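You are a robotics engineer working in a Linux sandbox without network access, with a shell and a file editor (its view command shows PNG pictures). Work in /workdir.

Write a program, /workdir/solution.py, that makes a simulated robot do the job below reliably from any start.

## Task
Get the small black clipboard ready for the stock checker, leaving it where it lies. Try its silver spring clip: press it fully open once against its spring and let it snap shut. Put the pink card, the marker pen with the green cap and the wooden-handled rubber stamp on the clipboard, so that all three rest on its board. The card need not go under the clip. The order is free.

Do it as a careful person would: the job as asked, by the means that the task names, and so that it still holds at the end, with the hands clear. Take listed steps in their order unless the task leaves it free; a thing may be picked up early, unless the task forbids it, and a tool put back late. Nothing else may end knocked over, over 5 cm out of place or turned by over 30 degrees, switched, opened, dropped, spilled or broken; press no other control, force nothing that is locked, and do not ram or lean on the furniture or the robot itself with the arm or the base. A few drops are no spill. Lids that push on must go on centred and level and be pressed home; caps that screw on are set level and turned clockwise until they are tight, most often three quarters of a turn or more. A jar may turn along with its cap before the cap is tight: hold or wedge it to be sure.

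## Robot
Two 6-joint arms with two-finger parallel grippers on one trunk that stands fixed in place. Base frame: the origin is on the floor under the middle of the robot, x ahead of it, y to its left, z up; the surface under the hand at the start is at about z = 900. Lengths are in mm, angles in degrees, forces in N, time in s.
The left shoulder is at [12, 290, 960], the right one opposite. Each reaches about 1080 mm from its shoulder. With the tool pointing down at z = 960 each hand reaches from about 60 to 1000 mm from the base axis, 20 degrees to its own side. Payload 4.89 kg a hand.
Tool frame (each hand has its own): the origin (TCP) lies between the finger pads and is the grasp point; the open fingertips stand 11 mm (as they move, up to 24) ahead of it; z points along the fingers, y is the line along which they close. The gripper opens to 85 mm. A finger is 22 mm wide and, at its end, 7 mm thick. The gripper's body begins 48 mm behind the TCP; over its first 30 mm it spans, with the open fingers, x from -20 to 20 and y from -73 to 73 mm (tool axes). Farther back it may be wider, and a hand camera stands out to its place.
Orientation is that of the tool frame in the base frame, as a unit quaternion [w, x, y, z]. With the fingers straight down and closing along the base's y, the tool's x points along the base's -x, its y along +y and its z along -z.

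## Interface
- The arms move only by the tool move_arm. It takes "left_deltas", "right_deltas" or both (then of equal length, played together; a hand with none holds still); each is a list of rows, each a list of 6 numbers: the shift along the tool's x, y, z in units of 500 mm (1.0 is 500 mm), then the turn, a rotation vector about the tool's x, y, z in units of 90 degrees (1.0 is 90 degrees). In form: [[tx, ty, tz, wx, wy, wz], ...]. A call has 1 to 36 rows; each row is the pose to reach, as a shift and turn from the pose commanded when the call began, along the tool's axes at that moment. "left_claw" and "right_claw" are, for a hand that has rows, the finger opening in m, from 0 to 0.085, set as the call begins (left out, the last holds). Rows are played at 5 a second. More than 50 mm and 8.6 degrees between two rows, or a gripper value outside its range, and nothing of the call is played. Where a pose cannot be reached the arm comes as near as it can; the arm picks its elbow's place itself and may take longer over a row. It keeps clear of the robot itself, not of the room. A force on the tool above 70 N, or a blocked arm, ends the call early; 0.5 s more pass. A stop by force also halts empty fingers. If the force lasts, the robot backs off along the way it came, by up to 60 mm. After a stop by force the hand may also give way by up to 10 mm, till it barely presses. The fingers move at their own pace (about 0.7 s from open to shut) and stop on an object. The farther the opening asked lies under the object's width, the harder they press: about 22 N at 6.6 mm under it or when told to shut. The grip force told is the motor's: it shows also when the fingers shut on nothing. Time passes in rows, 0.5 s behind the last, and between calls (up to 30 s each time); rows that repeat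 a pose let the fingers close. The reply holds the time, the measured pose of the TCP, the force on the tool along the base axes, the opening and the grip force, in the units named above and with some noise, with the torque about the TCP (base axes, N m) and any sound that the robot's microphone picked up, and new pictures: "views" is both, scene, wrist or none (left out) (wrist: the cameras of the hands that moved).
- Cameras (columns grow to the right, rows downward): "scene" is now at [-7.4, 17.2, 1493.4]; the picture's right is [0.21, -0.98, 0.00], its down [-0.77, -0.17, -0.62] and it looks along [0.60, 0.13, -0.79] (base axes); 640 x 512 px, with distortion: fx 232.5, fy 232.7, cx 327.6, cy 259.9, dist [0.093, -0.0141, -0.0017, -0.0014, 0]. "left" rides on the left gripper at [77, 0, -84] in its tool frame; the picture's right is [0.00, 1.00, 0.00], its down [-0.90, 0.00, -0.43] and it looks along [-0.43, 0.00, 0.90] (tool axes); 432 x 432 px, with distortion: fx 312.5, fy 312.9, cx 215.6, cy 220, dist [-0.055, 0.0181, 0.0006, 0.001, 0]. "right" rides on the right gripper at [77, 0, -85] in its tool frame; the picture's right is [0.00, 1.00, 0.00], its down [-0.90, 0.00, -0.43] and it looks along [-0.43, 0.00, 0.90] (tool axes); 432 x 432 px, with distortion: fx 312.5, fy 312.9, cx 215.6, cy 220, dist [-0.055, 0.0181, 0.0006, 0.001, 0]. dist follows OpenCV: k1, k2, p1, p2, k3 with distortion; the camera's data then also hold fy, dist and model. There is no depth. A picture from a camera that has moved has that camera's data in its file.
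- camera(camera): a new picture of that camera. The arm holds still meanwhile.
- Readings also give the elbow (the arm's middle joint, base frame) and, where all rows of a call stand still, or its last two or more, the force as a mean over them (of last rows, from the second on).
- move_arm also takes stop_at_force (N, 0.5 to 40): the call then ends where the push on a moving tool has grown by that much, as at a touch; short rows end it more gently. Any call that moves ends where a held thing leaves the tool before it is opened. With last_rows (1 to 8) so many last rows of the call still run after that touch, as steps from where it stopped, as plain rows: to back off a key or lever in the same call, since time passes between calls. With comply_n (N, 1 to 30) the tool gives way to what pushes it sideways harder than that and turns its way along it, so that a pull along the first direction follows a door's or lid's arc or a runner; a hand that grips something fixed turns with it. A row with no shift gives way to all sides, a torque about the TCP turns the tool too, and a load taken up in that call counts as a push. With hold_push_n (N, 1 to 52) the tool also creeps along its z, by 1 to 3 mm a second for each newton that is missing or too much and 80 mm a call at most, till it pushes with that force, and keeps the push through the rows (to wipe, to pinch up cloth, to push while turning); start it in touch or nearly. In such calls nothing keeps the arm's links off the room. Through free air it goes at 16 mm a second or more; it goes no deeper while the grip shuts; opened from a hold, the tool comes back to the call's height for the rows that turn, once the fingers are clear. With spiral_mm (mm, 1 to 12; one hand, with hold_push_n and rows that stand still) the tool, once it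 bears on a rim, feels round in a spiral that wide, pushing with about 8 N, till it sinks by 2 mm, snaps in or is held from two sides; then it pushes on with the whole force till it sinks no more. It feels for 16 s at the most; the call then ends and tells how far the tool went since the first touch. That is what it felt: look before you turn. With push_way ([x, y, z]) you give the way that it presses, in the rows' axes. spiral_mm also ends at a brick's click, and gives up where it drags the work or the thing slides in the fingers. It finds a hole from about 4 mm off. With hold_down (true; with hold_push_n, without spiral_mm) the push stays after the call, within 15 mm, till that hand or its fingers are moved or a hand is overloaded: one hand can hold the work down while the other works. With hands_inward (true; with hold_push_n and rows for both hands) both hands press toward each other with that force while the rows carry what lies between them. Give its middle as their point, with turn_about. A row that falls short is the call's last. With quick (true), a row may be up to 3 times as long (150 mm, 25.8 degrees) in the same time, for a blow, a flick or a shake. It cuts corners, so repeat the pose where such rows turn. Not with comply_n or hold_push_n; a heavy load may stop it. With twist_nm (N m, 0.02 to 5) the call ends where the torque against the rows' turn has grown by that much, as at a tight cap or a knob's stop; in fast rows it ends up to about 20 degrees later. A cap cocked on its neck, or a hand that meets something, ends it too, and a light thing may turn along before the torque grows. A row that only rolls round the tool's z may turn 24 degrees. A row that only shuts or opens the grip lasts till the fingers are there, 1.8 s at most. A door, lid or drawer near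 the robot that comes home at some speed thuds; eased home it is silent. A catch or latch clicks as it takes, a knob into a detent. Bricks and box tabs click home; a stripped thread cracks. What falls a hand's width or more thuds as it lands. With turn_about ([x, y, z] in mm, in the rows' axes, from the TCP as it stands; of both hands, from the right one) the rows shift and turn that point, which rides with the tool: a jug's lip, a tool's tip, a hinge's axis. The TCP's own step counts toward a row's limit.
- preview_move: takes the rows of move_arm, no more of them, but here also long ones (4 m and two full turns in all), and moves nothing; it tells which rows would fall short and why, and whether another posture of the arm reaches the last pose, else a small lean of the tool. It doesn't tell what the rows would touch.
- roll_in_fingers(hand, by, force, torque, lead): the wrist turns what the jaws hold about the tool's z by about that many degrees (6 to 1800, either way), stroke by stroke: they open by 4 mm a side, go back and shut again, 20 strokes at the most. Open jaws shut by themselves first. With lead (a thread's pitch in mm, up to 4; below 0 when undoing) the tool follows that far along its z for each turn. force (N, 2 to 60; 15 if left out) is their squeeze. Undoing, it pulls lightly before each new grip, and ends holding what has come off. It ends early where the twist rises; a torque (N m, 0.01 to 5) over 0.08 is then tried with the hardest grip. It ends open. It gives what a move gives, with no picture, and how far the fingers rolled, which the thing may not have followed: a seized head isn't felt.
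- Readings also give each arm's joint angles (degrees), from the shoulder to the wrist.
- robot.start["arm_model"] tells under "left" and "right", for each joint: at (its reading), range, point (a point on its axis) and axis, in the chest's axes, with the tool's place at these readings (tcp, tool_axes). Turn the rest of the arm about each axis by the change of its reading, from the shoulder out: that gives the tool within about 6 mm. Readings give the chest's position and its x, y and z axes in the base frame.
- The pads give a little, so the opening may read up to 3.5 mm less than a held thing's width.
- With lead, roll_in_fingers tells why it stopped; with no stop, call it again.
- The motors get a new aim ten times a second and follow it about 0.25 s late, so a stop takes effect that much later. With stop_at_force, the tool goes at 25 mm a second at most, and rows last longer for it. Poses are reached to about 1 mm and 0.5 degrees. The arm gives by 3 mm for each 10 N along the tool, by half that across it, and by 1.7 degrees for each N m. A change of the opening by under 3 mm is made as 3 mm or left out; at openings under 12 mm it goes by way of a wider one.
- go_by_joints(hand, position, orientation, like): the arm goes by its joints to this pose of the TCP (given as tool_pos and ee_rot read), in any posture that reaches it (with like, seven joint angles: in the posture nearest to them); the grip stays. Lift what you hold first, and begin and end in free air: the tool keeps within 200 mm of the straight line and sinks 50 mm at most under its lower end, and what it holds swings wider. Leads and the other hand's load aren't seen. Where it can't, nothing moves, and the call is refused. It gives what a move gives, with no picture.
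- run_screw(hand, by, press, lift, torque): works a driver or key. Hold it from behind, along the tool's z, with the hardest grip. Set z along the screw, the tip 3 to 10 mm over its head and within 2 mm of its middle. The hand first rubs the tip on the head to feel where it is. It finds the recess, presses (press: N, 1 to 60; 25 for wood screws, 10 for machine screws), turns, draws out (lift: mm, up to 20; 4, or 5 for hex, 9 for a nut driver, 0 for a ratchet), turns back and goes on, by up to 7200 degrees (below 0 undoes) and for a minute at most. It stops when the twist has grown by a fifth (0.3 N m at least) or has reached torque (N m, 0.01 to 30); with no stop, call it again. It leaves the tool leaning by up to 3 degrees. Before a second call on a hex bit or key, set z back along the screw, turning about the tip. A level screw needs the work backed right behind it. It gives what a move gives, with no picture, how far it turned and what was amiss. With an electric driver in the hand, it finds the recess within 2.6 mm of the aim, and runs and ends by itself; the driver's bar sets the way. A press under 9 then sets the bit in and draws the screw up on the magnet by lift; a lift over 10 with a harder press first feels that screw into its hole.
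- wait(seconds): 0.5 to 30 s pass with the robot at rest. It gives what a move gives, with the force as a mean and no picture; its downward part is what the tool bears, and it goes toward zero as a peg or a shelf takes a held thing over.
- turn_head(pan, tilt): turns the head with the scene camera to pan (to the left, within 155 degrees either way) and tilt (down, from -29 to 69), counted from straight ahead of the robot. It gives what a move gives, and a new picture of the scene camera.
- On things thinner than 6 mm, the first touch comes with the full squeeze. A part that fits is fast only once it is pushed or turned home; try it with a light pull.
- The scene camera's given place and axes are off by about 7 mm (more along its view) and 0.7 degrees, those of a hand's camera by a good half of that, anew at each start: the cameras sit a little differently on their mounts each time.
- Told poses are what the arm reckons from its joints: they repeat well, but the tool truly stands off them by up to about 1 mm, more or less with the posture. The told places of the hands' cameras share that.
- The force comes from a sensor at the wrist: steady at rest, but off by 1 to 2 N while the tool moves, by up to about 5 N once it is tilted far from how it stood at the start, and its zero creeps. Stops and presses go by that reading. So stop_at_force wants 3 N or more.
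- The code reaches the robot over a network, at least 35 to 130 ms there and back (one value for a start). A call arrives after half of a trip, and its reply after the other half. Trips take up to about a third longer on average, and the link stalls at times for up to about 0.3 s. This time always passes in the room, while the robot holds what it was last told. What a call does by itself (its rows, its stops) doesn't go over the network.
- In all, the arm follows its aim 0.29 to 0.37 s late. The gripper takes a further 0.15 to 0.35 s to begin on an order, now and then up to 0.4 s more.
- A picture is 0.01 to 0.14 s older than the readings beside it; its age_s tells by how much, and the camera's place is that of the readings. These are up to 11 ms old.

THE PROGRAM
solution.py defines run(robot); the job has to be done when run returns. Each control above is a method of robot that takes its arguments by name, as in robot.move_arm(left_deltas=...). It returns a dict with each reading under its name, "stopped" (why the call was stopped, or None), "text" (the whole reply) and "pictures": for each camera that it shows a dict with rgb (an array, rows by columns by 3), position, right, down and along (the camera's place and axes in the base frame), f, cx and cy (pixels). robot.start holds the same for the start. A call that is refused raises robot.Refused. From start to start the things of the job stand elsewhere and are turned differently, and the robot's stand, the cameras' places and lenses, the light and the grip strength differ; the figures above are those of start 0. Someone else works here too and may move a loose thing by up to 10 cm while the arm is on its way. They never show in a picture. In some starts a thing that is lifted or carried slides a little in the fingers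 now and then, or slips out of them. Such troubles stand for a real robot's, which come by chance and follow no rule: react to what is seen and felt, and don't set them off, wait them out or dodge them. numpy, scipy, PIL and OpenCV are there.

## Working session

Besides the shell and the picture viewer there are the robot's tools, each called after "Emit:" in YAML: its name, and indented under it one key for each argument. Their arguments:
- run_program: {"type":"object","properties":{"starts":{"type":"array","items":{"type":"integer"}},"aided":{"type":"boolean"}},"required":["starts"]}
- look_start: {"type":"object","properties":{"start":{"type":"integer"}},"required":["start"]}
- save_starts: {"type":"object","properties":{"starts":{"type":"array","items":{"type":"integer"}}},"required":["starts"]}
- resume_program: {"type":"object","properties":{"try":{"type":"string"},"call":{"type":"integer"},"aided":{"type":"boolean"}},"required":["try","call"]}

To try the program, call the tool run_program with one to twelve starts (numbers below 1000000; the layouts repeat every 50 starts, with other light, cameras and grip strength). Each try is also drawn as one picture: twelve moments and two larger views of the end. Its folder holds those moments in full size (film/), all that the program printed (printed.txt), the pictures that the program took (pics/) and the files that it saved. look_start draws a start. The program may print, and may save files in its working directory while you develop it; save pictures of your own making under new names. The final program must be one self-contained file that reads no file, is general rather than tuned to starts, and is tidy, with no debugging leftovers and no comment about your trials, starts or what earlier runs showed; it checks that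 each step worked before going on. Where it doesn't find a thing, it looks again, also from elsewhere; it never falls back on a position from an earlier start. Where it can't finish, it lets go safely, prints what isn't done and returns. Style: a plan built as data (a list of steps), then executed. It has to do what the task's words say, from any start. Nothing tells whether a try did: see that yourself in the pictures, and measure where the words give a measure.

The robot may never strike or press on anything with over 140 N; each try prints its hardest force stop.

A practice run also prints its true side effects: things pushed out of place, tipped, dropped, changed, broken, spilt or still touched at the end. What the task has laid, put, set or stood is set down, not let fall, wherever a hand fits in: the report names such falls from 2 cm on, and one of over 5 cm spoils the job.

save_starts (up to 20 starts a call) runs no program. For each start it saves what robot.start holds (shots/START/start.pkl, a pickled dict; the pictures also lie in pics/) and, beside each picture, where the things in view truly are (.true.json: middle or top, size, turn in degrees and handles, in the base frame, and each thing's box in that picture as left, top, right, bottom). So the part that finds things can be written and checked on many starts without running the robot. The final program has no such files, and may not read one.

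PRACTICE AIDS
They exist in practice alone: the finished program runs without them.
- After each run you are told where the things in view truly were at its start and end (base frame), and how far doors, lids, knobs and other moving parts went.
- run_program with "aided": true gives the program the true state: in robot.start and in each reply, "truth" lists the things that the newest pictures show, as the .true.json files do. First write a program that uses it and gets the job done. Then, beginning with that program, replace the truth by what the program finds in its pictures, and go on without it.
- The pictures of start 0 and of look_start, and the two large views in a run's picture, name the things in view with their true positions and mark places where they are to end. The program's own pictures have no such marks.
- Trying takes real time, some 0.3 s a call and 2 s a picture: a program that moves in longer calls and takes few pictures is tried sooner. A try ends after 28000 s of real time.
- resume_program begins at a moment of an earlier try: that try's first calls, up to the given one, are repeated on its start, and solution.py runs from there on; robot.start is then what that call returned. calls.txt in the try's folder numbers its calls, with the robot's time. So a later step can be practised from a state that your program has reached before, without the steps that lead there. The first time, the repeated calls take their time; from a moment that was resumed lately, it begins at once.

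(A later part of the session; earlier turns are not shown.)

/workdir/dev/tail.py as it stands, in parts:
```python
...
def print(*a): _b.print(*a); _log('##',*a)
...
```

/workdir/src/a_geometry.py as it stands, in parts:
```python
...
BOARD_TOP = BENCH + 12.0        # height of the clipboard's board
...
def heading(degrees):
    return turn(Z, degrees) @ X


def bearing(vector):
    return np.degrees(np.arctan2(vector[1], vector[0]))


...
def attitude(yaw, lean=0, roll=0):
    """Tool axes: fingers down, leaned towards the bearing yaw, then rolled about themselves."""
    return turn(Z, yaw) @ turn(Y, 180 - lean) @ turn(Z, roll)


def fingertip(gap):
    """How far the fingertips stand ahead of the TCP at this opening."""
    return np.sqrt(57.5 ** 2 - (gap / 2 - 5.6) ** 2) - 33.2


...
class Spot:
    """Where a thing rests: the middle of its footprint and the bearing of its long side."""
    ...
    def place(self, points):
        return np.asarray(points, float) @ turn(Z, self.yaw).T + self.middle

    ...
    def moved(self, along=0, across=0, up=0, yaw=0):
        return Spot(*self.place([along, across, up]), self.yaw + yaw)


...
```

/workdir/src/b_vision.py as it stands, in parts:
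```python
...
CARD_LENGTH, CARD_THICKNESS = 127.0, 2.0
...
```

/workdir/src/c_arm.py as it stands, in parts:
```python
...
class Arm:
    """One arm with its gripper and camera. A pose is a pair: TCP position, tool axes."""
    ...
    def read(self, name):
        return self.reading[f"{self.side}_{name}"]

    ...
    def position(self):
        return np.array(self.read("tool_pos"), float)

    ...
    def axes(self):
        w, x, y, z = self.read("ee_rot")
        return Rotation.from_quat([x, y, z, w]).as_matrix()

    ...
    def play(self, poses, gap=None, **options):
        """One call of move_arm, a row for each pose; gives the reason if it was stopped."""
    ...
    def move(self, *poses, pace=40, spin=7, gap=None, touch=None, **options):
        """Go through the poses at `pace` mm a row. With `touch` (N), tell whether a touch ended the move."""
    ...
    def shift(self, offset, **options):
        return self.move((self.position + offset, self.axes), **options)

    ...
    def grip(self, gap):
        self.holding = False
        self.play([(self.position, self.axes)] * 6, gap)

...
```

```bash
cd /workdir && cat dev/tail.py; cat dev/build.sh; ls dev; cp solution.py dev/final_042.py; cat src/a_geometry.py
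```

```text
# ======== development wrapper
import time as _t, traceback as _tb, pickle as _pk, builtins as _b
np.set_printoptions(precision=1, suppress=True, linewidth=200)
_LOG=open('log.txt','w')
def _log(*a): _b.print(*a,file=_LOG,flush=True)
def print(*a): _b.print(*a); _log('##',*a)
_TR={}
class _Spy:
    def __init__(s,r): s.r=r; s.start=r.start; s.Refused=r.Refused; s.n=0; s.clock=0; s.note(r.start)
    def note(s,rep):
        for t in rep.get('truth') or []:
            if t['centre'][1]<600: _TR[t['name']]=t
        s.clock=rep.get('clock',s.clock)
    def __getattr__(s,name):
        def f(**k):
            rep=getattr(s.r,name)(**k); s.n+=1; s.note(rep)
            heard=[l for l in rep['text'].split('\n') if 'heard' in l]
            if heard or (rep.get('stopped') and 'as was asked' not in rep['stopped']): _log('   !',s.n,s.clock,heard,(rep.get('stopped') or '')[:110])
            return rep
        return f
def _true(th):
    n={'card':'index card','clipboard':'small clipboard','marker':'marker pen'}.get(th.name,'rubber stamp'); t=_TR.get(n)
    if th.name=='fallen stamp': return None
    if not t: return None
    c=np.array(t['centre'],float); z=t['foot_top_z'][0]
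    if n=='marker pen':
        d=c-np.array(_TR['marker cap']['centre']); c=c-7.3*d/np.linalg.norm(d); return Spot(c[0],c[1],z,bearing(d))
    return Spot(c[0],c[1],z,t['yaw']+(90 if n=='small clipboard' else 0))
def _s(sp): return 'None' if sp is None else f'({sp.x:.1f},{sp.y:.1f},{sp.z:.1f},{sp.yaw:.1f})'
def _err(th,sp):
    t=_true(th)
    return '' if t is None or sp is None else f'err({sp.x-t.x:.1f},{sp.y-t.y:.1f},{sp.z-t.z:.1f},{wrap(sp.yaw-t.yaw,th.period):.1f})'
_R=[None]
_measure=Job.measure
def _m(s,th,g):
    sp=_measure(s,th,g); _log('  ',_R[0].n,'measure',th.name,_s(sp),[round(v.likeness(th,sp or g),2) for v in s.views],_err(th,sp)); return sp
Job.measure=_m
_fit=fit
def fit(views,th,sp,free_height=False):
    r=_fit(views,th,sp,free_height); who=__import__('sys')._getframe(1).f_code.co_name
    if who in('confirm',): _log('  ',_R[0].n,who,th.name,'d',(r.middle-sp.middle)[:2],round(wrap(r.yaw-sp.yaw,th.period),1),round(views[0].likeness(th,r),2),round(views[0].likeness(th,r,np.mean),2),_err(th,r))
    return r
_ls=least_squares
def least_squares(f,x0,**k):
    r=_ls(f,x0,**k)
    if len(x0)==9: _log('   calib',np.round(r.x,2).tolist(),'n',len(r.fun),'max res',round(np.abs(r.fun[:-6]).max(),1))
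    return r
_fe=front_edge
def front_edge(*a):
    r=_fe(*a); _log('   edge',_s(r)); return r
_fs=Job.free_spot
def _f(s,*a,**k):
    r=_fs(s,*a,**k); _log('   free',a[1],r); return r
Job.free_spot=_f
_press=Arm.press
def _p(s,d):
    _press(s,d); _log('     press',d,s.position,s.read('wrist_force'))
Arm.press=_p
_grip=Arm.grip
def _g(s,d):
    _grip(s,d); _log('    ',_R[0].n,'grip',round(d),s.position,s.gap,s.read('grasp_force'))
Arm.grip=_g
_wl=way_to_lane
def way_to_lane(job,arm,st):
    r=_wl(job,arm,st); _log('   lane aside',round(r-job.edge.local(st.middle)[1])); return r
_cl=Hold.clutter
def _c(s,v,sp):
    r=_cl(s,v,sp); _log('   clutter',round(s.point[0]),round(r,2)); return r
Hold.clutter=_c
_perform=perform
def perform(job,step):
    _log(_R[0].n,_R[0].clock,step.name); return _perform(job,step)
_run=run
def run(robot):
    _R[0]=_Spy(robot)
    try: _run(_R[0])
    except Exception: _log(_tb.format_exc()); raise
    _log('end',_R[0].n,_R[0].clock,'cpu',round(_t.process_time()))
cd /workdir; cat src/a_geometry.py src/b_vision.py src/c_arm.py src/d_job.py > solution.py; [ "$1" = final ] || cat dev/tail.py >> solution.py; python3 -m py_compile solution.py; rm -rf __pycache__
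base.py
build.sh
bycall.py
c1.py
c2.py
data.py
dev_list.py
dev_sheet.py
drop.py
drop2.py
drop3.py
ends.py
ex1.py
ex2.py
ex3.py
ex4.py
ex5.py
ex6.py
fall.py
fitstamp.py
last.py
last.sh
lay.py
m1.py
mkdrop.py
mont.py
pairs.py
pick.py
pics.py
rv.py
t1.py
tail.py
"""Get the clipboard ready: try its clip, then lay the card, the marker and the stamp on its board.

Lengths are in mm, angles in degrees and forces in N, all in the robot's base frame.
The job is the list PLAN at the end of this file; run() works through it.
"""
from contextlib import suppress
from dataclasses import dataclass, replace
from itertools import product

import cv2
import numpy as np
from scipy.optimize import least_squares
from scipy.spatial.transform import Rotation

BENCH = 900.0                   # height of the bench top
BOARD_TOP = BENCH + 12.0        # height of the clipboard's board
X, Y, Z = np.eye(3)


class Trouble(Exception):
    """A step did not go as it should; it may be tried again after a new look."""


class OutOfSight(Trouble):
    """A hand cannot bring its camera to bear on a point."""


# ---------------------------------------------------------------- geometry

def turn(axis, degrees):
    return Rotation.from_rotvec(np.asarray(axis, float) * np.radians(degrees)).as_matrix()


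def wrap(degrees, period=360):
    return (degrees + period / 2) % period - period / 2


def heading(degrees):
    return turn(Z, degrees) @ X


def bearing(vector):
    return np.degrees(np.arctan2(vector[1], vector[0]))


def at_height(point, z):
    return np.array([point[0], point[1], z], float)


def apart(a, b):
    """Level distance between two points."""
    return np.hypot(a[0] - b[0], a[1] - b[1])


def attitude(yaw, lean=0, roll=0):
    """Tool axes: fingers down, leaned towards the bearing yaw, then rolled about themselves."""
    return turn(Z, yaw) @ turn(Y, 180 - lean) @ turn(Z, roll)


def fingertip(gap):
    """How far the fingertips stand ahead of the TCP at this opening."""
    return np.sqrt(57.5 ** 2 - (gap / 2 - 5.6) ** 2) - 33.2


@dataclass(frozen=True)
class Spot:
    """Where a thing rests: the middle of its footprint and the bearing of its long side."""
    x: float
    y: float
    z: float
    yaw: float = 0.0

    @property
    def middle(self):
        return np.array([self.x, self.y, self.z])

    def place(self, points):
        return np.asarray(points, float) @ turn(Z, self.yaw).T + self.middle

    def local(self, points):
        return (np.asarray(points, float) - self.middle) @ turn(Z, self.yaw)

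    def moved(self, along=0, across=0, up=0, yaw=0):
        return Spot(*self.place([along, across, up]), self.yaw + yaw)


def box(xs, ys, zs):
    return np.array(list(product(xs, ys, zs)), float)


def lathe(profile):
    """Points on a body turned about z, from its (radius, height) profile."""
    return np.array([radius * heading(a) + height * Z for radius, height in profile for a in range(0, 360, 20)])
```

```bash
cd /workdir && cat > solution.py <<'EOF'
import numpy as np
def show(tag, r):
    print(tag, r.get("clock"), r["right_tool_pos"], r["right_ee_rot"], r["right_finger_gap"], r["right_wrist_force"], r["right_joint angles"], r.get("stopped"))
    for t in r.get("truth") or []:
        if t["name"] in ("index card", "small clipboard", "low open carton"):
            print("   ", t["name"], t["centre"], t.get("yaw"), t.get("foot_top_z"), t.get("size"))
def run(robot):
    show("start", robot.start)
    show("cam", robot.camera(camera="right"))
    show("scene", robot.turn_head(pan=-20, tilt=42))
EOF
```

```text
(no output)
```

Emit:
resume_program:
  try: "042_start49"
  call: 85
  aided: true

```text
start 49: the program crashed; ended at 151 s after 1 calls; force stops 0; side effects: check card is still touched; picture: runs/043_start49/film.png
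truly, at the start (base frame, mm): small clipboard clip middle [909.0, -291.0, 920.0], turned to -0.0 degrees (shut 0.0, open 25.0); index card middle [627.0, -135.0, 901.0], turned 11.0 degrees; small clipboard middle [835.0, -275.0, 909.0], turned -102.0 degrees; marker pen middle [680.0, 227.0, 908.0], turned 0.0 degrees; rubber stamp middle [981.0, 253.0, 939.0], turned -4.0 degrees; sachet middle [614.0, 86.0, 908.0]; white label roll middle [793.0, -419.0, 958.0], turned -90.0 degrees; white label roll middle [757.0, -503.0, 958.0], turned -90.0 degrees; low open carton middle [780.0, -462.0, 952.0], turned -107.0 degrees; marker cap middle [680.0, 172.0, 910.0], turned 0.0 degrees; sachet middle [644.0, -24.0, 908.0]; label roll middle [738.0, 10.0, 937.0], turned -80.0 degrees; label roll middle [815.0, -155.0, 929.0], turned -70.0 degrees; handwritten note middle [605.0, -665.0, 900.0], its own corners [[569.0, -591.0, 901.0], [542.0, -718.0, 900.0], [640.0, -739.0, 900.0], [667.0, -612.0, 900.0]], 100% lying open
truly, at the end (base frame, mm): small clipboard clip middle [908.0, -291.0, 920.0], turned to -0.0 degrees (shut 0.0, open 25.0); index card middle [519.0, -143.0, 913.0], turned 5.0 degrees; small clipboard middle [834.0, -275.0, 909.0], turned -102.0 degrees; marker pen middle [680.0, 227.0, 908.0], turned 0.0 degrees; rubber stamp middle [981.0, 253.0, 939.0], turned -4.0 degrees; sachet middle [644.0, -24.0, 908.0]; sachet middle [614.0, 86.0, 908.0]; label roll middle [738.0, 10.0, 937.0], turned -80.0 degrees; label roll middle [815.0, -155.0, 929.0], turned -70.0 degrees; marker cap middle [552.0, 700.0, 910.0], turned -90.0 degrees; label roll middle [828.0, -45.0, 929.0], turned -20.0 degrees; marker cap middle [680.0, 172.0, 910.0], turned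 0.0 degrees; marker pen middle [607.0, 700.0, 908.0], turned -90.0 degrees; white label roll middle [793.0, -419.0, 958.0], turned -90.0 degrees
truly, parts that move: small clipboard clip turns from 0 (shut) to 25 (open) degrees: -0 at the start, -0 to 25 on the way, -0 at the end; tape gun pressure roller turns from 0 (shut) to 360 (open) degrees: -0 at the start, -0 to -0 on the way, -0 at the end
start 150.6 [454.4, -147.1, 913.1] [0.48, 0.48, 0.52, 0.52] 2.5 [0.9, 3.5, 1.3] [31.9, 14.4, 0.0, 141.8, 66.3, -117.3, -90.0] None
    index card [519.0, -143.0, 913.0] 5.0 [912.0, 915.0] [127.0, 76.0, 2.0]
    small clipboard [834.0, -275.0, 909.0] -102.0 [900.0, 919.0] [110.0, 200.0, 19.0]
Traceback (most recent call last):
  File "solution.py", line 9, in run
    show("cam", robot.camera(camera="right"))
    ~~~~^^^^^^^^^^^^^^^^^^^^^^^^^^^^^^^^^^^^^
  File "solution.py", line 3, in show
    print(tag, r.get("clock"), r["right_tool_pos"], r["right_ee_rot"], r["right_finger_gap"], r["right_wrist_force"], r["right_joint angles"], r.get("stopped"))
                               ~^^^^^^^^^^^^^^^^^^
KeyError: 'right_tool_pos'
```

Emit:
resume_program:
  try: "042_start49"
  call: 86
  aided: true

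```text
start 49: the program crashed; ended at 157 s after 1 calls; force stops 0; side effects: check card is still touched; picture: runs/044_start49/film.png
truly, at the start (base frame, mm): small clipboard clip middle [909.0, -291.0, 920.0], turned to -0.0 degrees (shut 0.0, open 25.0); index card middle [627.0, -135.0, 901.0], turned 11.0 degrees; small clipboard middle [835.0, -275.0, 909.0], turned -102.0 degrees; marker pen middle [680.0, 227.0, 908.0], turned 0.0 degrees; rubber stamp middle [981.0, 253.0, 939.0], turned -4.0 degrees; sachet middle [614.0, 86.0, 908.0]; white label roll middle [793.0, -419.0, 958.0], turned -90.0 degrees; white label roll middle [757.0, -503.0, 958.0], turned -90.0 degrees; low open carton middle [780.0, -462.0, 952.0], turned -107.0 degrees; marker cap middle [680.0, 172.0, 910.0], turned 0.0 degrees; sachet middle [644.0, -24.0, 908.0]; label roll middle [738.0, 10.0, 937.0], turned -80.0 degrees; label roll middle [815.0, -155.0, 929.0], turned -70.0 degrees; handwritten note middle [605.0, -665.0, 900.0], its own corners [[569.0, -591.0, 901.0], [542.0, -718.0, 900.0], [640.0, -739.0, 900.0], [667.0, -612.0, 900.0]], 100% lying open
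truly, at the end (base frame, mm): small clipboard clip middle [908.0, -291.0, 920.0], turned to -0.0 degrees (shut 0.0, open 25.0); index card middle [781.0, -284.0, 943.0], turned -12.0 degrees; small clipboard middle [834.0, -275.0, 909.0], turned -102.0 degrees; marker pen middle [680.0, 227.0, 908.0], turned 0.0 degrees; rubber stamp middle [981.0, 253.0, 939.0], turned -4.0 degrees; label roll middle [815.0, -155.0, 929.0], turned -70.0 degrees; white label roll middle [793.0, -419.0, 958.0], turned -90.0 degrees; low open carton middle [780.0, -462.0, 952.0], turned -107.0 degrees; white label roll middle [757.0, -503.0, 958.0], turned -90.0 degrees; label roll middle [828.0, -45.0, 929.0], turned -20.0 degrees; sachet middle [644.0, -24.0, 908.0]; label roll middle [738.0, 10.0, 937.0], turned -80.0 degrees; wad of clear bags middle [940.0, -47.0, 963.0]; small open carton middle [1065.0, -365.0, 950.0], turned -99.0 degrees; marker cap middle [552.0, 700.0, 910.0], turned -90.0 degrees; sachet middle [614.0, 86.0, 908.0]
truly, parts that move: small clipboard clip turns from 0 (shut) to 25 (open) degrees: -0 at the start, -0 to -0 on the way, -0 at the end
start 156.5 [722.1, -270.2, 968.0] [0.433, 0.648, 0.52, 0.349] 2.5 [-0.2, 1.2, -0.5] [8.0, 23.5, 0.0, 96.9, 6.6, -108.9, -81.8] None
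    index card [781.0, -284.0, 943.0] -12.0 [918.0, 969.0] [127.0, 76.0, 2.0]
    small clipboard [834.0, -275.0, 909.0] -102.0 [900.0, 919.0] [110.0, 200.0, 19.0]
    low open carton [780.0, -462.0, 952.0] -107.0 [900.0, 1005.0] [200.0, 220.0, 105.0]
Traceback (most recent call last):
  File "solution.py", line 9, in run
    show("cam", robot.camera(camera="right"))
    ~~~~^^^^^^^^^^^^^^^^^^^^^^^^^^^^^^^^^^^^^
  File "solution.py", line 3, in show
    print(tag, r.get("clock"), r["right_tool_pos"], r["right_ee_rot"], r["right_finger_gap"], r["right_wrist_force"], r["right_joint angles"], r.get("stopped"))
                               ~^^^^^^^^^^^^^^^^^^
KeyError: 'right_tool_pos'
```

```bash
cd /workdir && cat > solution.py <<'EOF'
import numpy as np
def show(tag, r):
    print(tag, *[r.get(k) for k in ("clock","right_tool_pos","right_ee_rot","right_finger_gap","right_wrist_force","right_joint angles","right_elbow","stopped")])
    for t in r.get("truth") or []:
        if t["name"] in ("index card", "small clipboard", "low open carton"):
            print("   ", t["name"], t["centre"], t.get("yaw"), t.get("foot_top_z"), t.get("size"))
def run(robot):
    show("start", robot.start)
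    robot.camera(camera="right")
    robot.camera(camera="scene")
EOF
```

```text
(no output)
```

Emit:
resume_program:
  try: "042_start49"
  call: 88
  aided: true

```text
start 49: the program ran to its end; ended at 161 s after 2 calls; force stops 0; side effects: check card is still touched; picture: runs/045_start49/film.png
truly, at the start (base frame, mm): small clipboard clip middle [909.0, -291.0, 920.0], turned to -0.0 degrees (shut 0.0, open 25.0); index card middle [627.0, -135.0, 901.0], turned 11.0 degrees; small clipboard middle [835.0, -275.0, 909.0], turned -102.0 degrees; marker pen middle [680.0, 227.0, 908.0], turned 0.0 degrees; rubber stamp middle [981.0, 253.0, 939.0], turned -4.0 degrees; sachet middle [614.0, 86.0, 908.0]; white label roll middle [793.0, -419.0, 958.0], turned -90.0 degrees; white label roll middle [757.0, -503.0, 958.0], turned -90.0 degrees; low open carton middle [780.0, -462.0, 952.0], turned -107.0 degrees; marker cap middle [680.0, 172.0, 910.0], turned 0.0 degrees; sachet middle [644.0, -24.0, 908.0]; label roll middle [738.0, 10.0, 937.0], turned -80.0 degrees; label roll middle [815.0, -155.0, 929.0], turned -70.0 degrees; handwritten note middle [605.0, -665.0, 900.0], its own corners [[569.0, -591.0, 901.0], [542.0, -718.0, 900.0], [640.0, -739.0, 900.0], [667.0, -612.0, 900.0]], 100% lying open
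truly, at the end (base frame, mm): small clipboard clip middle [908.0, -291.0, 920.0], turned to -0.0 degrees (shut 0.0, open 25.0); index card middle [779.0, -283.0, 932.0], turned -12.0 degrees; small clipboard middle [834.0, -275.0, 909.0], turned -102.0 degrees; marker pen middle [680.0, 227.0, 908.0], turned 0.0 degrees; rubber stamp middle [981.0, 253.0, 939.0], turned -4.0 degrees; label roll middle [815.0, -155.0, 929.0], turned -70.0 degrees; white label roll middle [793.0, -419.0, 958.0], turned -90.0 degrees; low open carton middle [780.0, -462.0, 952.0], turned -107.0 degrees; white label roll middle [757.0, -503.0, 958.0], turned -90.0 degrees; label roll middle [828.0, -45.0, 929.0], turned -20.0 degrees; sachet middle [644.0, -24.0, 908.0]; label roll middle [738.0, 10.0, 937.0], turned -80.0 degrees; wad of clear bags middle [940.0, -47.0, 963.0]; small open carton middle [1065.0, -365.0, 950.0], turned -99.0 degrees; marker cap middle [552.0, 700.0, 910.0], turned -90.0 degrees; sachet middle [614.0, 86.0, 908.0]
truly, parts that move: small clipboard clip turns from 0 (shut) to 25 (open) degrees: -0 at the start, -0 to -0 on the way, -0 at the end
start 160.4 [722.3, -268.8, 961.8] [0.435, 0.647, 0.518, 0.351] 18.0 [-0.1, 1.9, 0.3] [8.2, 23.9, 0.0, 97.6, 8.1, -109.0, -81.8] [228.8, -389.0, 1348.8] None
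    index card [779.0, -283.0, 932.0] -12.0 [910.0, 954.0] [127.0, 76.0, 2.0]
    small clipboard [834.0, -275.0, 909.0] -102.0 [900.0, 919.0] [110.0, 200.0, 19.0]
    low open carton [780.0, -462.0, 952.0] -107.0 [900.0, 1005.0] [200.0, 220.0, 105.0]
```

Emit:
resume_program:
  try: "042_start49"
  call: 90
  aided: true

```text
start 49: the program ran to its end; ended at 168 s after 2 calls; force stops 0; side effects: none; picture: runs/046_start49/film.png
truly, at the start (base frame, mm): small clipboard clip middle [909.0, -291.0, 920.0], turned to -0.0 degrees (shut 0.0, open 25.0); index card middle [627.0, -135.0, 901.0], turned 11.0 degrees; small clipboard middle [835.0, -275.0, 909.0], turned -102.0 degrees; marker pen middle [680.0, 227.0, 908.0], turned 0.0 degrees; rubber stamp middle [981.0, 253.0, 939.0], turned -4.0 degrees; sachet middle [614.0, 86.0, 908.0]; white label roll middle [793.0, -419.0, 958.0], turned -90.0 degrees; white label roll middle [757.0, -503.0, 958.0], turned -90.0 degrees; low open carton middle [780.0, -462.0, 952.0], turned -107.0 degrees; marker cap middle [680.0, 172.0, 910.0], turned 0.0 degrees; sachet middle [644.0, -24.0, 908.0]; label roll middle [738.0, 10.0, 937.0], turned -80.0 degrees; label roll middle [815.0, -155.0, 929.0], turned -70.0 degrees; handwritten note middle [605.0, -665.0, 900.0], its own corners [[569.0, -591.0, 901.0], [542.0, -718.0, 900.0], [640.0, -739.0, 900.0], [667.0, -612.0, 900.0]], 100% lying open
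truly, at the end (base frame, mm): small clipboard clip middle [925.0, -294.0, 920.0], turned to -0.0 degrees (shut 0.0, open 25.0); index card middle [765.0, -283.0, 913.0], turned -12.0 degrees; small clipboard middle [851.0, -279.0, 909.0], turned -102.0 degrees; marker pen middle [680.0, 227.0, 908.0], turned 0.0 degrees; rubber stamp middle [981.0, 253.0, 939.0], turned -4.0 degrees; label roll middle [815.0, -155.0, 929.0], turned -70.0 degrees; white label roll middle [793.0, -419.0, 958.0], turned -90.0 degrees; low open carton middle [780.0, -462.0, 952.0], turned -107.0 degrees; sachet middle [644.0, -24.0, 908.0]; white label roll middle [757.0, -503.0, 958.0], turned -90.0 degrees; label roll middle [828.0, -45.0, 929.0], turned -20.0 degrees; label roll middle [738.0, 10.0, 937.0], turned -80.0 degrees; wad of clear bags middle [940.0, -47.0, 963.0]; sachet middle [614.0, 86.0, 908.0]; marker cap middle [552.0, 700.0, 910.0], turned -90.0 degrees; marker pen middle [607.0, 700.0, 908.0], turned -90.0 degrees
truly, parts that move: small clipboard clip turns from 0 (shut) to 25 (open) degrees: -0 at the start, -0 to -0 on the way, -0 at the end
start 167.3 [659.8, -256.0, 975.7] [0.28, 0.726, 0.587, 0.225] 18.0 [-0.5, 0.4, -0.8] [8.1, 23.7, 0.0, 85.5, -30.5, -103.5, -74.8] [228.1, -389.1, 1348.9] None
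    index card [765.0, -283.0, 913.0] -12.0 [912.0, 914.0] [127.0, 76.0, 2.0]
    small clipboard [851.0, -279.0, 909.0] -102.0 [900.0, 919.0] [110.0, 200.0, 19.0]
    low open carton [780.0, -462.0, 952.0] -107.0 [900.0, 1005.0] [200.0, 220.0, 105.0]
```

```bash
cd /workdir && cat > dev/probe1.py <<'EOF'

def show(tag, arm):
    r = arm.robot.camera(camera="right")
    T = {t["name"]: t for t in r.get("truth") or []}
    print(tag, arm.position.round(1), arm.read("wrist_force"), arm.read("wrist_torque"), arm.gap,
          *[(n[:7], T[n]["centre"], T[n]["foot_top_z"]) for n in ("index card", "small clipboard") if n in T])

def run(robot):
    arm = Arm(robot, "right"); gap = 18
    yaw = bearing(arm.axes[:, 2])
    far = arm.position + CARD_LENGTH * arm.axes[:, 2]
    slot = Spot(far[0], far[1], BOARD_TOP, yaw).moved(-CARD_LENGTH / 2)
    print(slot, far)
    def tilted(pitch):
        return attitude(slot.yaw, 90 - pitch, 90)
    def under_tip_at(along, height, pitch):
        tip = slot.place([along - CARD_LENGTH / 2, 0, height])
        return tip - tilted(pitch) @ [0, -gap / 2, fingertip(gap)], tilted(pitch)
    rows = arm.rows([under_tip_at(19.5, 23, 30), under_tip_at(11.5, 12, 38), under_tip_at(5.5, 5, 46),
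             under_tip_at(-2.5, 2, 48), under_tip_at(-20, 2, 48)], 3, 2.5)
    show("begin", arm)
    for i in range(0, len(rows), 2):
        arm.play(rows[i:i + 2])
        show(i, arm)
EOF
cat src/a_geometry.py src/b_vision.py src/c_arm.py dev/probe1.py > solution.py; python3 -m py_compile solution.py; rm -rf __pycache__
```

```text
(no output)
```

Emit:
resume_program:
  try: "042_start49"
  call: 88
  aided: true

```text
start 49: the program ran to its end; ended at 175 s after 23 calls; force stops 0; side effects: none; picture: runs/047_start49/film.png
truly, at the start (base frame, mm): small clipboard clip middle [909.0, -291.0, 920.0], turned to -0.0 degrees (shut 0.0, open 25.0); index card middle [627.0, -135.0, 901.0], turned 11.0 degrees; small clipboard middle [835.0, -275.0, 909.0], turned -102.0 degrees; marker pen middle [680.0, 227.0, 908.0], turned 0.0 degrees; rubber stamp middle [981.0, 253.0, 939.0], turned -4.0 degrees; sachet middle [614.0, 86.0, 908.0]; white label roll middle [793.0, -419.0, 958.0], turned -90.0 degrees; white label roll middle [757.0, -503.0, 958.0], turned -90.0 degrees; low open carton middle [780.0, -462.0, 952.0], turned -107.0 degrees; marker cap middle [680.0, 172.0, 910.0], turned 0.0 degrees; sachet middle [644.0, -24.0, 908.0]; label roll middle [738.0, 10.0, 937.0], turned -80.0 degrees; label roll middle [815.0, -155.0, 929.0], turned -70.0 degrees; handwritten note middle [605.0, -665.0, 900.0], its own corners [[569.0, -591.0, 901.0], [542.0, -718.0, 900.0], [640.0, -739.0, 900.0], [667.0, -612.0, 900.0]], 100% lying open
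truly, at the end (base frame, mm): small clipboard clip middle [908.0, -291.0, 920.0], turned to -0.0 degrees (shut 0.0, open 25.0); index card middle [779.0, -283.0, 913.0], turned -12.0 degrees; small clipboard middle [834.0, -275.0, 909.0], turned -102.0 degrees; marker pen middle [680.0, 227.0, 908.0], turned 0.0 degrees; rubber stamp middle [981.0, 253.0, 939.0], turned -4.0 degrees; label roll middle [815.0, -155.0, 929.0], turned -70.0 degrees; white label roll middle [793.0, -419.0, 958.0], turned -90.0 degrees; low open carton middle [780.0, -462.0, 952.0], turned -107.0 degrees; sachet middle [644.0, -24.0, 908.0]; white label roll middle [757.0, -503.0, 958.0], turned -90.0 degrees; label roll middle [828.0, -45.0, 929.0], turned -20.0 degrees; label roll middle [738.0, 10.0, 937.0], turned -80.0 degrees; wad of clear bags middle [940.0, -47.0, 963.0]; sachet middle [614.0, 86.0, 908.0]; marker cap middle [552.0, 700.0, 910.0], turned -90.0 degrees; small open carton middle [1065.0, -365.0, 950.0], turned -99.0 degrees
truly, parts that move: small clipboard clip turns from 0 (shut) to 25 (open) degrees: -0 at the start, -0 to -0 on the way, -0 at the end
Spot(x=np.float64(775.2759209667006), y=np.float64(-280.465599263858), z=np.float64(912.0), yaw=np.float64(-12.41865917681735)) [ 837.2901667  -294.12148907  914.20710395]
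begin [ 722.3 -268.8  961.8] [-0.1, 1.9, 0.3] [-0.09, 0.02, -0.24] 18.0 ('index c', [780.0, -283.0, 932.0], [910.0, 954.0]) ('small c', [834.0, -275.0, 909.0], [900.0, 919.0])
0 [ 718.5 -267.9  958.2] [0.6, 0.9, -0.1] [-0.06, 0.02, -0.13] 18.0 ('index c', [778.0, -282.0, 930.0], [910.0, 949.0]) ('small c', [834.0, -275.0, 909.0], [900.0, 919.0])
2 [ 716.2 -267.4  954.5] [0.0, 1.6, -0.6] [-0.12, -0.08, -0.2] 18.0 ('index c', [777.0, -282.0, 927.0], [910.0, 944.0]) ('small c', [834.0, -275.0, 909.0], [900.0, 919.0])
4 [ 714.  -267.2  951.3] [0.2, 1.1, 0.0] [-0.08, -0.01, -0.13] 18.0 ('index c', [777.0, -282.0, 925.0], [910.0, 939.0]) ('small c', [834.0, -275.0, 909.0], [900.0, 919.0])
6 [ 711.1 -266.4  945.1] [0.3, 1.3, -0.7] [-0.12, -0.07, -0.16] 18.0 ('index c', [777.0, -282.0, 920.0], [910.0, 930.0]) ('small c', [834.0, -275.0, 909.0], [900.0, 919.0])
8 [ 710.3 -266.3  943.8] [-0.6, 1.7, -0.2] [-0.16, -0.08, -0.17] 18.0 ('index c', [778.0, -282.0, 919.0], [911.0, 927.0]) ('small c', [834.0, -275.0, 909.0], [900.0, 919.0])
10 [ 707.6 -265.6  940.2] [0.7, 1.0, 0.5] [-0.08, 0.1, -0.12] 18.0 ('index c', [779.0, -283.0, 913.0], [912.0, 914.0]) ('small c', [834.0, -275.0, 909.0], [900.0, 919.0])
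12 [ 704.5 -264.8  939.6] [-0.1, 1.2, -0.5] [-0.12, -0.08, -0.12] 18.0 ('index c', [779.0, -283.0, 913.0], [912.0, 914.0]) ('small c', [834.0, -275.0, 909.0], [900.0, 919.0])
14 [ 698.7 -263.7  937.8] [0.9, 0.6, 0.1] [-0.06, 0.07, -0.08] 18.0 ('index c', [779.0, -283.0, 913.0], [912.0, 914.0]) ('small c', [834.0, -275.0, 909.0], [900.0, 919.0])
16 [ 693.  -261.8  937.7] [0.8, 1.6, 0.0] [-0.17, 0.07, -0.18] 18.0 ('index c', [779.0, -283.0, 913.0], [912.0, 914.0]) ('small c', [834.0, -275.0, 909.0], [900.0, 919.0])
18 [ 687.4 -261.1  938.7] [-0.4, 0.4, -0.7] [-0.04, -0.12, -0.04] 18.0 ('index c', [779.0, -283.0, 913.0], [912.0, 914.0]) ('small c', [834.0, -275.0, 909.0], [900.0, 919.0])
20 [ 684.4 -261.   937.3] [0.6, 0.9, -0.9] [-0.11, -0.03, -0.12] 18.0 ('index c', [779.0, -283.0, 913.0], [912.0, 914.0]) ('small c', [834.0, -275.0, 909.0], [900.0, 919.0])
```

```bash
cd /workdir && python3 - <<'EOF'
s=open('dev/probe1.py').read()
s=s[:s.index('    show("begin", arm)')]+'''    print(len(rows))
    arm.play(rows[:NROWS])
    show(NROWS, arm)
    print([l for l in arm.reading["text"].split("\\n") if "heard" in l], arm.reading["stopped"])
    arm.play(rows[NROWS - 1:])
    show("end", arm)
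'''
open('dev/probe2.py','w').write(s)
EOF
(cat src/a_geometry.py src/b_vision.py src/c_arm.py; echo "NROWS=12"; cat dev/probe2.py) > solution.py; python3 -m py_compile solution.py; rm -rf __pycache__
```

```text
(no output)
```

Emit:
resume_program:
  try: "042_start49"
  call: 88
  aided: true

```text
start 49: the program ran to its end; ended at 167 s after 4 calls; force stops 0; side effects: none; picture: runs/048_start49/film.png
truly, at the start (base frame, mm): small clipboard clip middle [909.0, -291.0, 920.0], turned to -0.0 degrees (shut 0.0, open 25.0); index card middle [627.0, -135.0, 901.0], turned 11.0 degrees; small clipboard middle [835.0, -275.0, 909.0], turned -102.0 degrees; marker pen middle [680.0, 227.0, 908.0], turned 0.0 degrees; rubber stamp middle [981.0, 253.0, 939.0], turned -4.0 degrees; sachet middle [614.0, 86.0, 908.0]; white label roll middle [793.0, -419.0, 958.0], turned -90.0 degrees; white label roll middle [757.0, -503.0, 958.0], turned -90.0 degrees; low open carton middle [780.0, -462.0, 952.0], turned -107.0 degrees; marker cap middle [680.0, 172.0, 910.0], turned 0.0 degrees; sachet middle [644.0, -24.0, 908.0]; label roll middle [738.0, 10.0, 937.0], turned -80.0 degrees; label roll middle [815.0, -155.0, 929.0], turned -70.0 degrees; handwritten note middle [605.0, -665.0, 900.0], its own corners [[569.0, -591.0, 901.0], [542.0, -718.0, 900.0], [640.0, -739.0, 900.0], [667.0, -612.0, 900.0]], 100% lying open
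truly, at the end (base frame, mm): small clipboard clip middle [908.0, -291.0, 920.0], turned to -0.0 degrees (shut 0.0, open 25.0); index card middle [805.0, -274.0, 913.0], turned -8.0 degrees; small clipboard middle [834.0, -275.0, 909.0], turned -102.0 degrees; marker pen middle [680.0, 227.0, 908.0], turned 0.0 degrees; rubber stamp middle [981.0, 253.0, 939.0], turned -4.0 degrees; label roll middle [815.0, -155.0, 929.0], turned -70.0 degrees; white label roll middle [793.0, -419.0, 958.0], turned -90.0 degrees; low open carton middle [780.0, -462.0, 952.0], turned -107.0 degrees; sachet middle [644.0, -24.0, 908.0]; white label roll middle [757.0, -503.0, 958.0], turned -90.0 degrees; label roll middle [828.0, -45.0, 929.0], turned -20.0 degrees; label roll middle [738.0, 10.0, 937.0], turned -80.0 degrees; wad of clear bags middle [940.0, -47.0, 963.0]; sachet middle [614.0, 86.0, 908.0]; marker cap middle [552.0, 700.0, 910.0], turned -90.0 degrees; small open carton middle [1065.0, -365.0, 950.0], turned -99.0 degrees
truly, parts that move: small clipboard clip turns from 0 (shut) to 25 (open) degrees: -0 at the start, -0 to -0 on the way, -0 at the end
Spot(x=np.float64(775.0404835321722), y=np.float64(-280.40249602137857), z=np.float64(912.0), yaw=np.float64(-12.33897413597734)) [ 837.07366143 -293.97212533  914.32983515]
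22
12 [ 707.8 -266.3  940.7] [-0.3, 0.9, 0.1] [-0.09, -0.03, -0.09] 18.0 ('index c', [805.0, -274.0, 913.0], [912.0, 914.0]) ('small c', [834.0, -275.0, 909.0], [900.0, 919.0])
[] None
end [ 684.7 -259.6  937.8] [0.5, 1.4, -0.9] [-0.16, -0.05, -0.15] 18.0 ('index c', [805.0, -274.0, 913.0], [912.0, 914.0]) ('small c', [834.0, -275.0, 909.0], [900.0, 919.0])
```

Emit:
resume_program:
  try: "042_start49"
  call: 89
  aided: true

```text
start 49: the program ran to its end; ended at 174 s after 4 calls; force stops 0; side effects: none; picture: runs/049_start49/film.png
truly, at the start (base frame, mm): small clipboard clip middle [909.0, -291.0, 920.0], turned to -0.0 degrees (shut 0.0, open 25.0); index card middle [627.0, -135.0, 901.0], turned 11.0 degrees; small clipboard middle [835.0, -275.0, 909.0], turned -102.0 degrees; marker pen middle [680.0, 227.0, 908.0], turned 0.0 degrees; rubber stamp middle [981.0, 253.0, 939.0], turned -4.0 degrees; sachet middle [614.0, 86.0, 908.0]; white label roll middle [793.0, -419.0, 958.0], turned -90.0 degrees; white label roll middle [757.0, -503.0, 958.0], turned -90.0 degrees; low open carton middle [780.0, -462.0, 952.0], turned -107.0 degrees; marker cap middle [680.0, 172.0, 910.0], turned 0.0 degrees; sachet middle [644.0, -24.0, 908.0]; label roll middle [738.0, 10.0, 937.0], turned -80.0 degrees; label roll middle [815.0, -155.0, 929.0], turned -70.0 degrees; handwritten note middle [605.0, -665.0, 900.0], its own corners [[569.0, -591.0, 901.0], [542.0, -718.0, 900.0], [640.0, -739.0, 900.0], [667.0, -612.0, 900.0]], 100% lying open
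truly, at the end (base frame, mm): small clipboard clip middle [908.0, -291.0, 920.0], turned to -0.0 degrees (shut 0.0, open 25.0); index card middle [777.0, -282.0, 913.0], turned -12.0 degrees; small clipboard middle [834.0, -275.0, 909.0], turned -102.0 degrees; marker pen middle [680.0, 227.0, 908.0], turned 0.0 degrees; rubber stamp middle [981.0, 253.0, 939.0], turned -4.0 degrees; label roll middle [815.0, -155.0, 929.0], turned -70.0 degrees; sachet middle [644.0, -24.0, 908.0]; white label roll middle [793.0, -419.0, 958.0], turned -90.0 degrees; low open carton middle [780.0, -462.0, 952.0], turned -107.0 degrees; label roll middle [738.0, 10.0, 937.0], turned -80.0 degrees; label roll middle [828.0, -45.0, 929.0], turned -20.0 degrees; white label roll middle [757.0, -503.0, 958.0], turned -90.0 degrees; sachet middle [614.0, 86.0, 908.0]; marker cap middle [552.0, 700.0, 910.0], turned -90.0 degrees; wad of clear bags middle [940.0, -47.0, 963.0]; marker pen middle [607.0, 700.0, 908.0], turned -90.0 degrees
truly, parts that move: small clipboard clip turns from 0 (shut) to 25 (open) degrees: -0 at the start, -0 to -0 on the way, -0 at the end
Spot(x=np.float64(705.1316300085119), y=np.float64(-265.3111376924836), z=np.float64(912.0), yaw=np.float64(-12.453984210465793)) [ 767.13744458 -279.00525905  844.35151904]
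32
12 [ 651.6 -253.8  951.5] [1.0, 1.4, -0.4] [-0.11, 0.01, -0.19] 18.0 ('index c', [777.0, -282.0, 913.0], [912.0, 914.0]) ('small c', [834.0, -275.0, 909.0], [900.0, 919.0])
[] None
end [ 614.7 -244.6  938.4] [-0.2, 1.0, -0.7] [-0.12, -0.11, -0.11] 18.0 ('index c', [777.0, -282.0, 913.0], [912.0, 914.0]) ('small c', [834.0, -275.0, 909.0], [900.0, 919.0])
```

```bash
cd /workdir && python3 - <<'EOF'
s=open('dev/probe1.py').read()
s=s[:s.index('def run')]+'''def run(robot):
    arm = Arm(robot, "right")
    yaw = bearing(arm.axes[:, 2])
    show("begin", arm)
    arm.shift(-25 * heading(yaw) + 38 * Z, pace=15)
    print(arm.reading["text"][:600])
    show("end", arm)
    robot.camera(camera="scene")
'''
open('dev/probe3.py','w').write(s)
EOF
cat src/a_geometry.py src/b_vision.py src/c_arm.py dev/probe3.py > solution.py; python3 -m py_compile solution.py; rm -rf __pycache__; ls runs/046_start49/pics runs/046_start49/film runs/049_start49/pics
```

```text
runs/046_start49/film:
00_149s.png
01_149s.png
02_158s.png
03_158s.png
04_158s.png
05_167s.png
06_167s.png
07_168s.png
08_168s.png
09_168s.png
10_168s.png
11_168s.png

runs/046_start49/pics:
119_right.json
119_right.png
120_scene.json
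120_scene.png

runs/049_start49/pics:
118_right.json
118_right.png
120_right.json
120_right.png
```

Emit:
resume_program:
  try: "042_start49"
  call: 89
  aided: true

```text
start 49: the program ran to its end; ended at 168 s after 4 calls; force stops 0; side effects: none; picture: runs/050_start49/film.png
truly, at the start (base frame, mm): small clipboard clip middle [909.0, -291.0, 920.0], turned to -0.0 degrees (shut 0.0, open 25.0); index card middle [627.0, -135.0, 901.0], turned 11.0 degrees; small clipboard middle [835.0, -275.0, 909.0], turned -102.0 degrees; marker pen middle [680.0, 227.0, 908.0], turned 0.0 degrees; rubber stamp middle [981.0, 253.0, 939.0], turned -4.0 degrees; sachet middle [614.0, 86.0, 908.0]; white label roll middle [793.0, -419.0, 958.0], turned -90.0 degrees; white label roll middle [757.0, -503.0, 958.0], turned -90.0 degrees; low open carton middle [780.0, -462.0, 952.0], turned -107.0 degrees; marker cap middle [680.0, 172.0, 910.0], turned 0.0 degrees; sachet middle [644.0, -24.0, 908.0]; label roll middle [738.0, 10.0, 937.0], turned -80.0 degrees; label roll middle [815.0, -155.0, 929.0], turned -70.0 degrees; handwritten note middle [605.0, -665.0, 900.0], its own corners [[569.0, -591.0, 901.0], [542.0, -718.0, 900.0], [640.0, -739.0, 900.0], [667.0, -612.0, 900.0]], 100% lying open
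truly, at the end (base frame, mm): small clipboard clip middle [908.0, -291.0, 920.0], turned to -0.0 degrees (shut 0.0, open 25.0); index card middle [777.0, -282.0, 913.0], turned -12.0 degrees; small clipboard middle [834.0, -275.0, 909.0], turned -102.0 degrees; marker pen middle [680.0, 227.0, 908.0], turned 0.0 degrees; rubber stamp middle [981.0, 253.0, 939.0], turned -4.0 degrees; label roll middle [815.0, -155.0, 929.0], turned -70.0 degrees; white label roll middle [793.0, -419.0, 958.0], turned -90.0 degrees; low open carton middle [780.0, -462.0, 952.0], turned -107.0 degrees; sachet middle [644.0, -24.0, 908.0]; white label roll middle [757.0, -503.0, 958.0], turned -90.0 degrees; label roll middle [828.0, -45.0, 929.0], turned -20.0 degrees; label roll middle [738.0, 10.0, 937.0], turned -80.0 degrees; wad of clear bags middle [940.0, -47.0, 963.0]; sachet middle [614.0, 86.0, 908.0]; marker cap middle [552.0, 700.0, 910.0], turned -90.0 degrees; marker pen middle [607.0, 700.0, 908.0], turned -90.0 degrees
truly, parts that move: small clipboard clip turns from 0 (shut) to 25 (open) degrees: -0 at the start, -0 to -0 on the way, -0 at the end
begin [ 683.8 -260.6  938.4] [0.3, 0.9, -0.6] [-0.1, -0.04, -0.1] 18.0 ('index c', [777.0, -282.0, 913.0], [912.0, 914.0]) ('small c', [834.0, -275.0, 909.0], [900.0, 919.0])
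clock: 167.4
left_tool_pos: [400.0, 482.8, 1159.2]
left_ee_rot: [0.001, -0.002, 1.0, -0.002]
left_wrist_force: [0.0, 0.5, 0.9]
left_wrist_torque: [-0.09, -0.01, -0.01]
left_finger_gap: 85.2
left_grasp_force: 0.1
left_joint angles: [-33.4, -23.6, 0.0, 106.0, 82.4, 89.8, -33.2]
left_elbow: [-78.0, 321.1, 1348.9]
right_tool_pos: [659.7, -255.5, 975.5]
right_ee_rot: [0.28, 0.727, 0.586, 0.225]
right_wrist_force: [0.0, 0.4, -1.0]
right_wrist_torque: [-0.06, -0.1, -0.06]
right_finger_gap: 18.0
right_grasp_force: 0.0
right_joint angles: [8.3, 23.8, 0.0, 85.5, -30.5, -103.7, -74.5]
right_elbow: [228.9
end [ 659.7 -255.5  975.5] [0.0, 0.4, -1.0] [-0.06, -0.1, -0.06] 18.0 ('index c', [777.0, -282.0, 913.0], [912.0, 914.0]) ('small c', [834.0, -275.0, 909.0], [900.0, 919.0])
```

```bash
cd /workdir && cat > dev/probe4.py <<'EOF'

def show(tag, arm):
    r = arm.robot.camera(camera="right")
    T = {t["name"]: t for t in r.get("truth") or []}
    print(tag, arm.position.round(1), arm.read("wrist_force"),
          *[(n[:7], T[n]["centre"], T[n]["foot_top_z"]) for n in ("index card", "small clipboard") if n in T])

def run(robot):
    arm = Arm(robot, "right"); gap = 18
    yaw = bearing(arm.axes[:, 2])
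    far = arm.position + CARD_LENGTH * arm.axes[:, 2]
    slot = Spot(far[0], far[1], BOARD_TOP, yaw).moved(-CARD_LENGTH / 2)
    def tilted(pitch):
        return attitude(slot.yaw, 90 - pitch, 90)
    def far_end_at(along, height):
        return slot.place([CARD_LENGTH / 2 + along, 0, height]) - CARD_LENGTH * tilted(22)[:, 2], tilted(22)
    def under_tip_at(along, height, pitch):
        tip = slot.place([along - CARD_LENGTH / 2, 0, height])
        return tip - tilted(pitch) @ [0, -gap / 2, fingertip(gap)], tilted(pitch)
    show("begin", arm)
    arm.move(far_end_at(0, LAND), pace=3, touch=5)
    show("landed", arm)
    arm.grip(gap)
    show("open", arm)
    arm.move(under_tip_at(19.5, 23, 30), under_tip_at(11.5, 12, 38), under_tip_at(5.5, 5, 46),
             under_tip_at(-2.5, 2, 48), under_tip_at(-20, 2, 48), pace=3, spin=2.5)
    show("end", arm)
EOF
(cat src/a_geometry.py src/b_vision.py src/c_arm.py; echo "LAND=6"; cat dev/probe4.py) > solution.py; python3 -m py_compile solution.py; rm -rf __pycache__; grep -n "CARD" src/b_vision.py | head -20; for s in 40 41 42 43 44 45 46 47 48; do echo -n "$s: "; grep go_by runs/042_start$s/calls.txt | tr '\n' ' '; echo; done
```

```text
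16:CARD_LENGTH, CARD_THICKNESS = 127.0, 2.0
24:CARD = Thing("card", (("pink", box((-63.5, 63.5), (-38, 38), (0, 2))),), 180, (2 * Z, 35))
40: 140 267.3 s go_by_joints 151 302.4 s go_by_joints 
41: 112 220.2 s go_by_joints 123 256.0 s go_by_joints 
42: 111 206.4 s go_by_joints 122 240.6 s go_by_joints 
43: 96 176.2 s go_by_joints 107 211.2 s go_by_joints 
44: 113 199.0 s go_by_joints 124 233.3 s go_by_joints 
45: 82 138.0 s go_by_joints 93 172.5 s go_by_joints 
46: 96 171.4 s go_by_joints 107 205.9 s go_by_joints 
47: 112 184.5 s go_by_joints 123 218.3 s go_by_joints 
48: 98 192.6 s go_by_joints 109 227.5 s go_by_joints 
```

Emit:
resume_program:
  try: "042_start49"
  call: 86
  aided: true

```text
start 49: the program ran to its end; ended at 166 s after 7 calls; force stops 0; side effects: none; picture: runs/051_start49/film.png
truly, at the start (base frame, mm): small clipboard clip middle [909.0, -291.0, 920.0], turned to -0.0 degrees (shut 0.0, open 25.0); index card middle [627.0, -135.0, 901.0], turned 11.0 degrees; small clipboard middle [835.0, -275.0, 909.0], turned -102.0 degrees; marker pen middle [680.0, 227.0, 908.0], turned 0.0 degrees; rubber stamp middle [981.0, 253.0, 939.0], turned -4.0 degrees; sachet middle [614.0, 86.0, 908.0]; white label roll middle [793.0, -419.0, 958.0], turned -90.0 degrees; white label roll middle [757.0, -503.0, 958.0], turned -90.0 degrees; low open carton middle [780.0, -462.0, 952.0], turned -107.0 degrees; marker cap middle [680.0, 172.0, 910.0], turned 0.0 degrees; sachet middle [644.0, -24.0, 908.0]; label roll middle [738.0, 10.0, 937.0], turned -80.0 degrees; label roll middle [815.0, -155.0, 929.0], turned -70.0 degrees; handwritten note middle [605.0, -665.0, 900.0], its own corners [[569.0, -591.0, 901.0],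 [542.0, -718.0, 900.0], [640.0, -739.0, 900.0], [667.0, -612.0, 900.0]], 100% lying open
truly, at the end (base frame, mm): small clipboard clip middle [908.0, -291.0, 920.0], turned to -0.0 degrees (shut 0.0, open 25.0); index card middle [776.0, -283.0, 913.0], turned -12.0 degrees; small clipboard middle [834.0, -275.0, 909.0], turned -102.0 degrees; marker pen middle [680.0, 227.0, 908.0], turned 0.0 degrees; rubber stamp middle [981.0, 253.0, 939.0], turned -4.0 degrees; label roll middle [815.0, -155.0, 929.0], turned -70.0 degrees; white label roll middle [793.0, -419.0, 958.0], turned -90.0 degrees; low open carton middle [780.0, -462.0, 952.0], turned -107.0 degrees; sachet middle [644.0, -24.0, 908.0]; white label roll middle [757.0, -503.0, 958.0], turned -90.0 degrees; label roll middle [828.0, -45.0, 929.0], turned -20.0 degrees; label roll middle [738.0, 10.0, 937.0], turned -80.0 degrees; wad of clear bags middle [940.0, -47.0, 963.0]; sachet middle [614.0, 86.0, 908.0]; marker cap middle [552.0, 700.0, 910.0], turned -90.0 degrees; small open carton middle [1065.0, -365.0, 950.0], turned -99.0 degrees
truly, parts that move: small clipboard clip turns from 0 (shut) to 25 (open) degrees: -0 at the start, -0 to -0 on the way, -0 at the end
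begin [ 722.1 -270.2  968. ] [-0.2, 1.2, -0.5] ('index c', [781.0, -284.0, 943.0], [918.0, 969.0]) ('small c', [834.0, -275.0, 909.0], [900.0, 919.0])
landed [ 722.2 -270.2  965.9] [-0.5, 1.7, 0.3] ('index c', [781.0, -284.0, 942.0], [917.0, 967.0]) ('small c', [834.0, -275.0, 909.0], [900.0, 919.0])
open [ 722.2 -270.2  965.9] [-0.5, 1.7, 0.5] ('index c', [780.0, -284.0, 934.0], [910.0, 959.0]) ('small c', [834.0, -275.0, 909.0], [900.0, 919.0])
end [ 683.7 -262.5  937.6] [0.6, 1.2, -1.0] ('index c', [776.0, -283.0, 913.0], [912.0, 914.0]) ('small c', [834.0, -275.0, 909.0], [900.0, 919.0])
```

```bash
cd /workdir && sh dev/build.sh final && md5sum solution.py && cat > dev/cardstat.py <<'EOF'
import glob,re,sys,numpy as np
out=[]
for d in sorted(glob.glob('/workdir/runs/*')):
    try: L=open(d+'/log.txt').read().split('\n')
    except: continue
    src=open(d+'/solution.py').read()
    if 'under_tip_at(19.5, 23, 30)' not in src: continue
    def sp(l):
        m=re.search(r'\(([-\d.]+),([-\d.]+),([-\d.]+),([-\d.]+)\)',l); return np.array(list(map(float,m.groups()))) if m and 'None' not in l else None
    b=None;stage=0;c=None;b2=None
    for l in L:
        if 'measure clipboard' in l and sp(l) is not None:
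            if stage==0: b=sp(l)
            elif stage==2: b2=sp(l); break
        if re.search(r'grip 18 ',l) and stage==0: stage=1
        if stage==1 and 'measure card' in l and sp(l) is not None: c=sp(l); stage=2
    if c is None or b is None: continue
    a=np.radians(b[3]); R=np.array([[np.cos(a),np.sin(a)],[-np.sin(a),np.cos(a)]])
    cl=R@(c[:2]-b[:2])-[-56,-18]; bl=R@(b2[:2]-b[:2]) if b2 is not None else [np.nan]*2
    out.append((d.split('/')[-1],cl[0],cl[1],(c[3]-b[3]+90)%180-90,bl[0],bl[1]))
print(len(out))
A=np.array([o[1:] for o in out]); print('median',np.nanmedian(A,0).round(1))
for o in out:
    if abs(o[1])>4 or abs(o[2])>4 or abs(o[3])>2.5 or abs(o[4])>2.5: print(o[0],np.round(o[1:],1))
EOF
python3 dev/cardstat.py
```

```text
5b667083ac0971fa9a149ba25f8cc94d  solution.py
97
median [ 0.4  0.5  0.2 -0.5  0. ]
012_start0 [ 8.2 -0.1  0.2 -0.5  0.1]
016_start11 [ 7.   0.8  0.  -9.5 -1.1]
016_start13 [ 7.4  1.1  0.2 -3.2 -0.1]
016_start24 [ 5.6  1.6  0.2 -1.8 -0.4]
```

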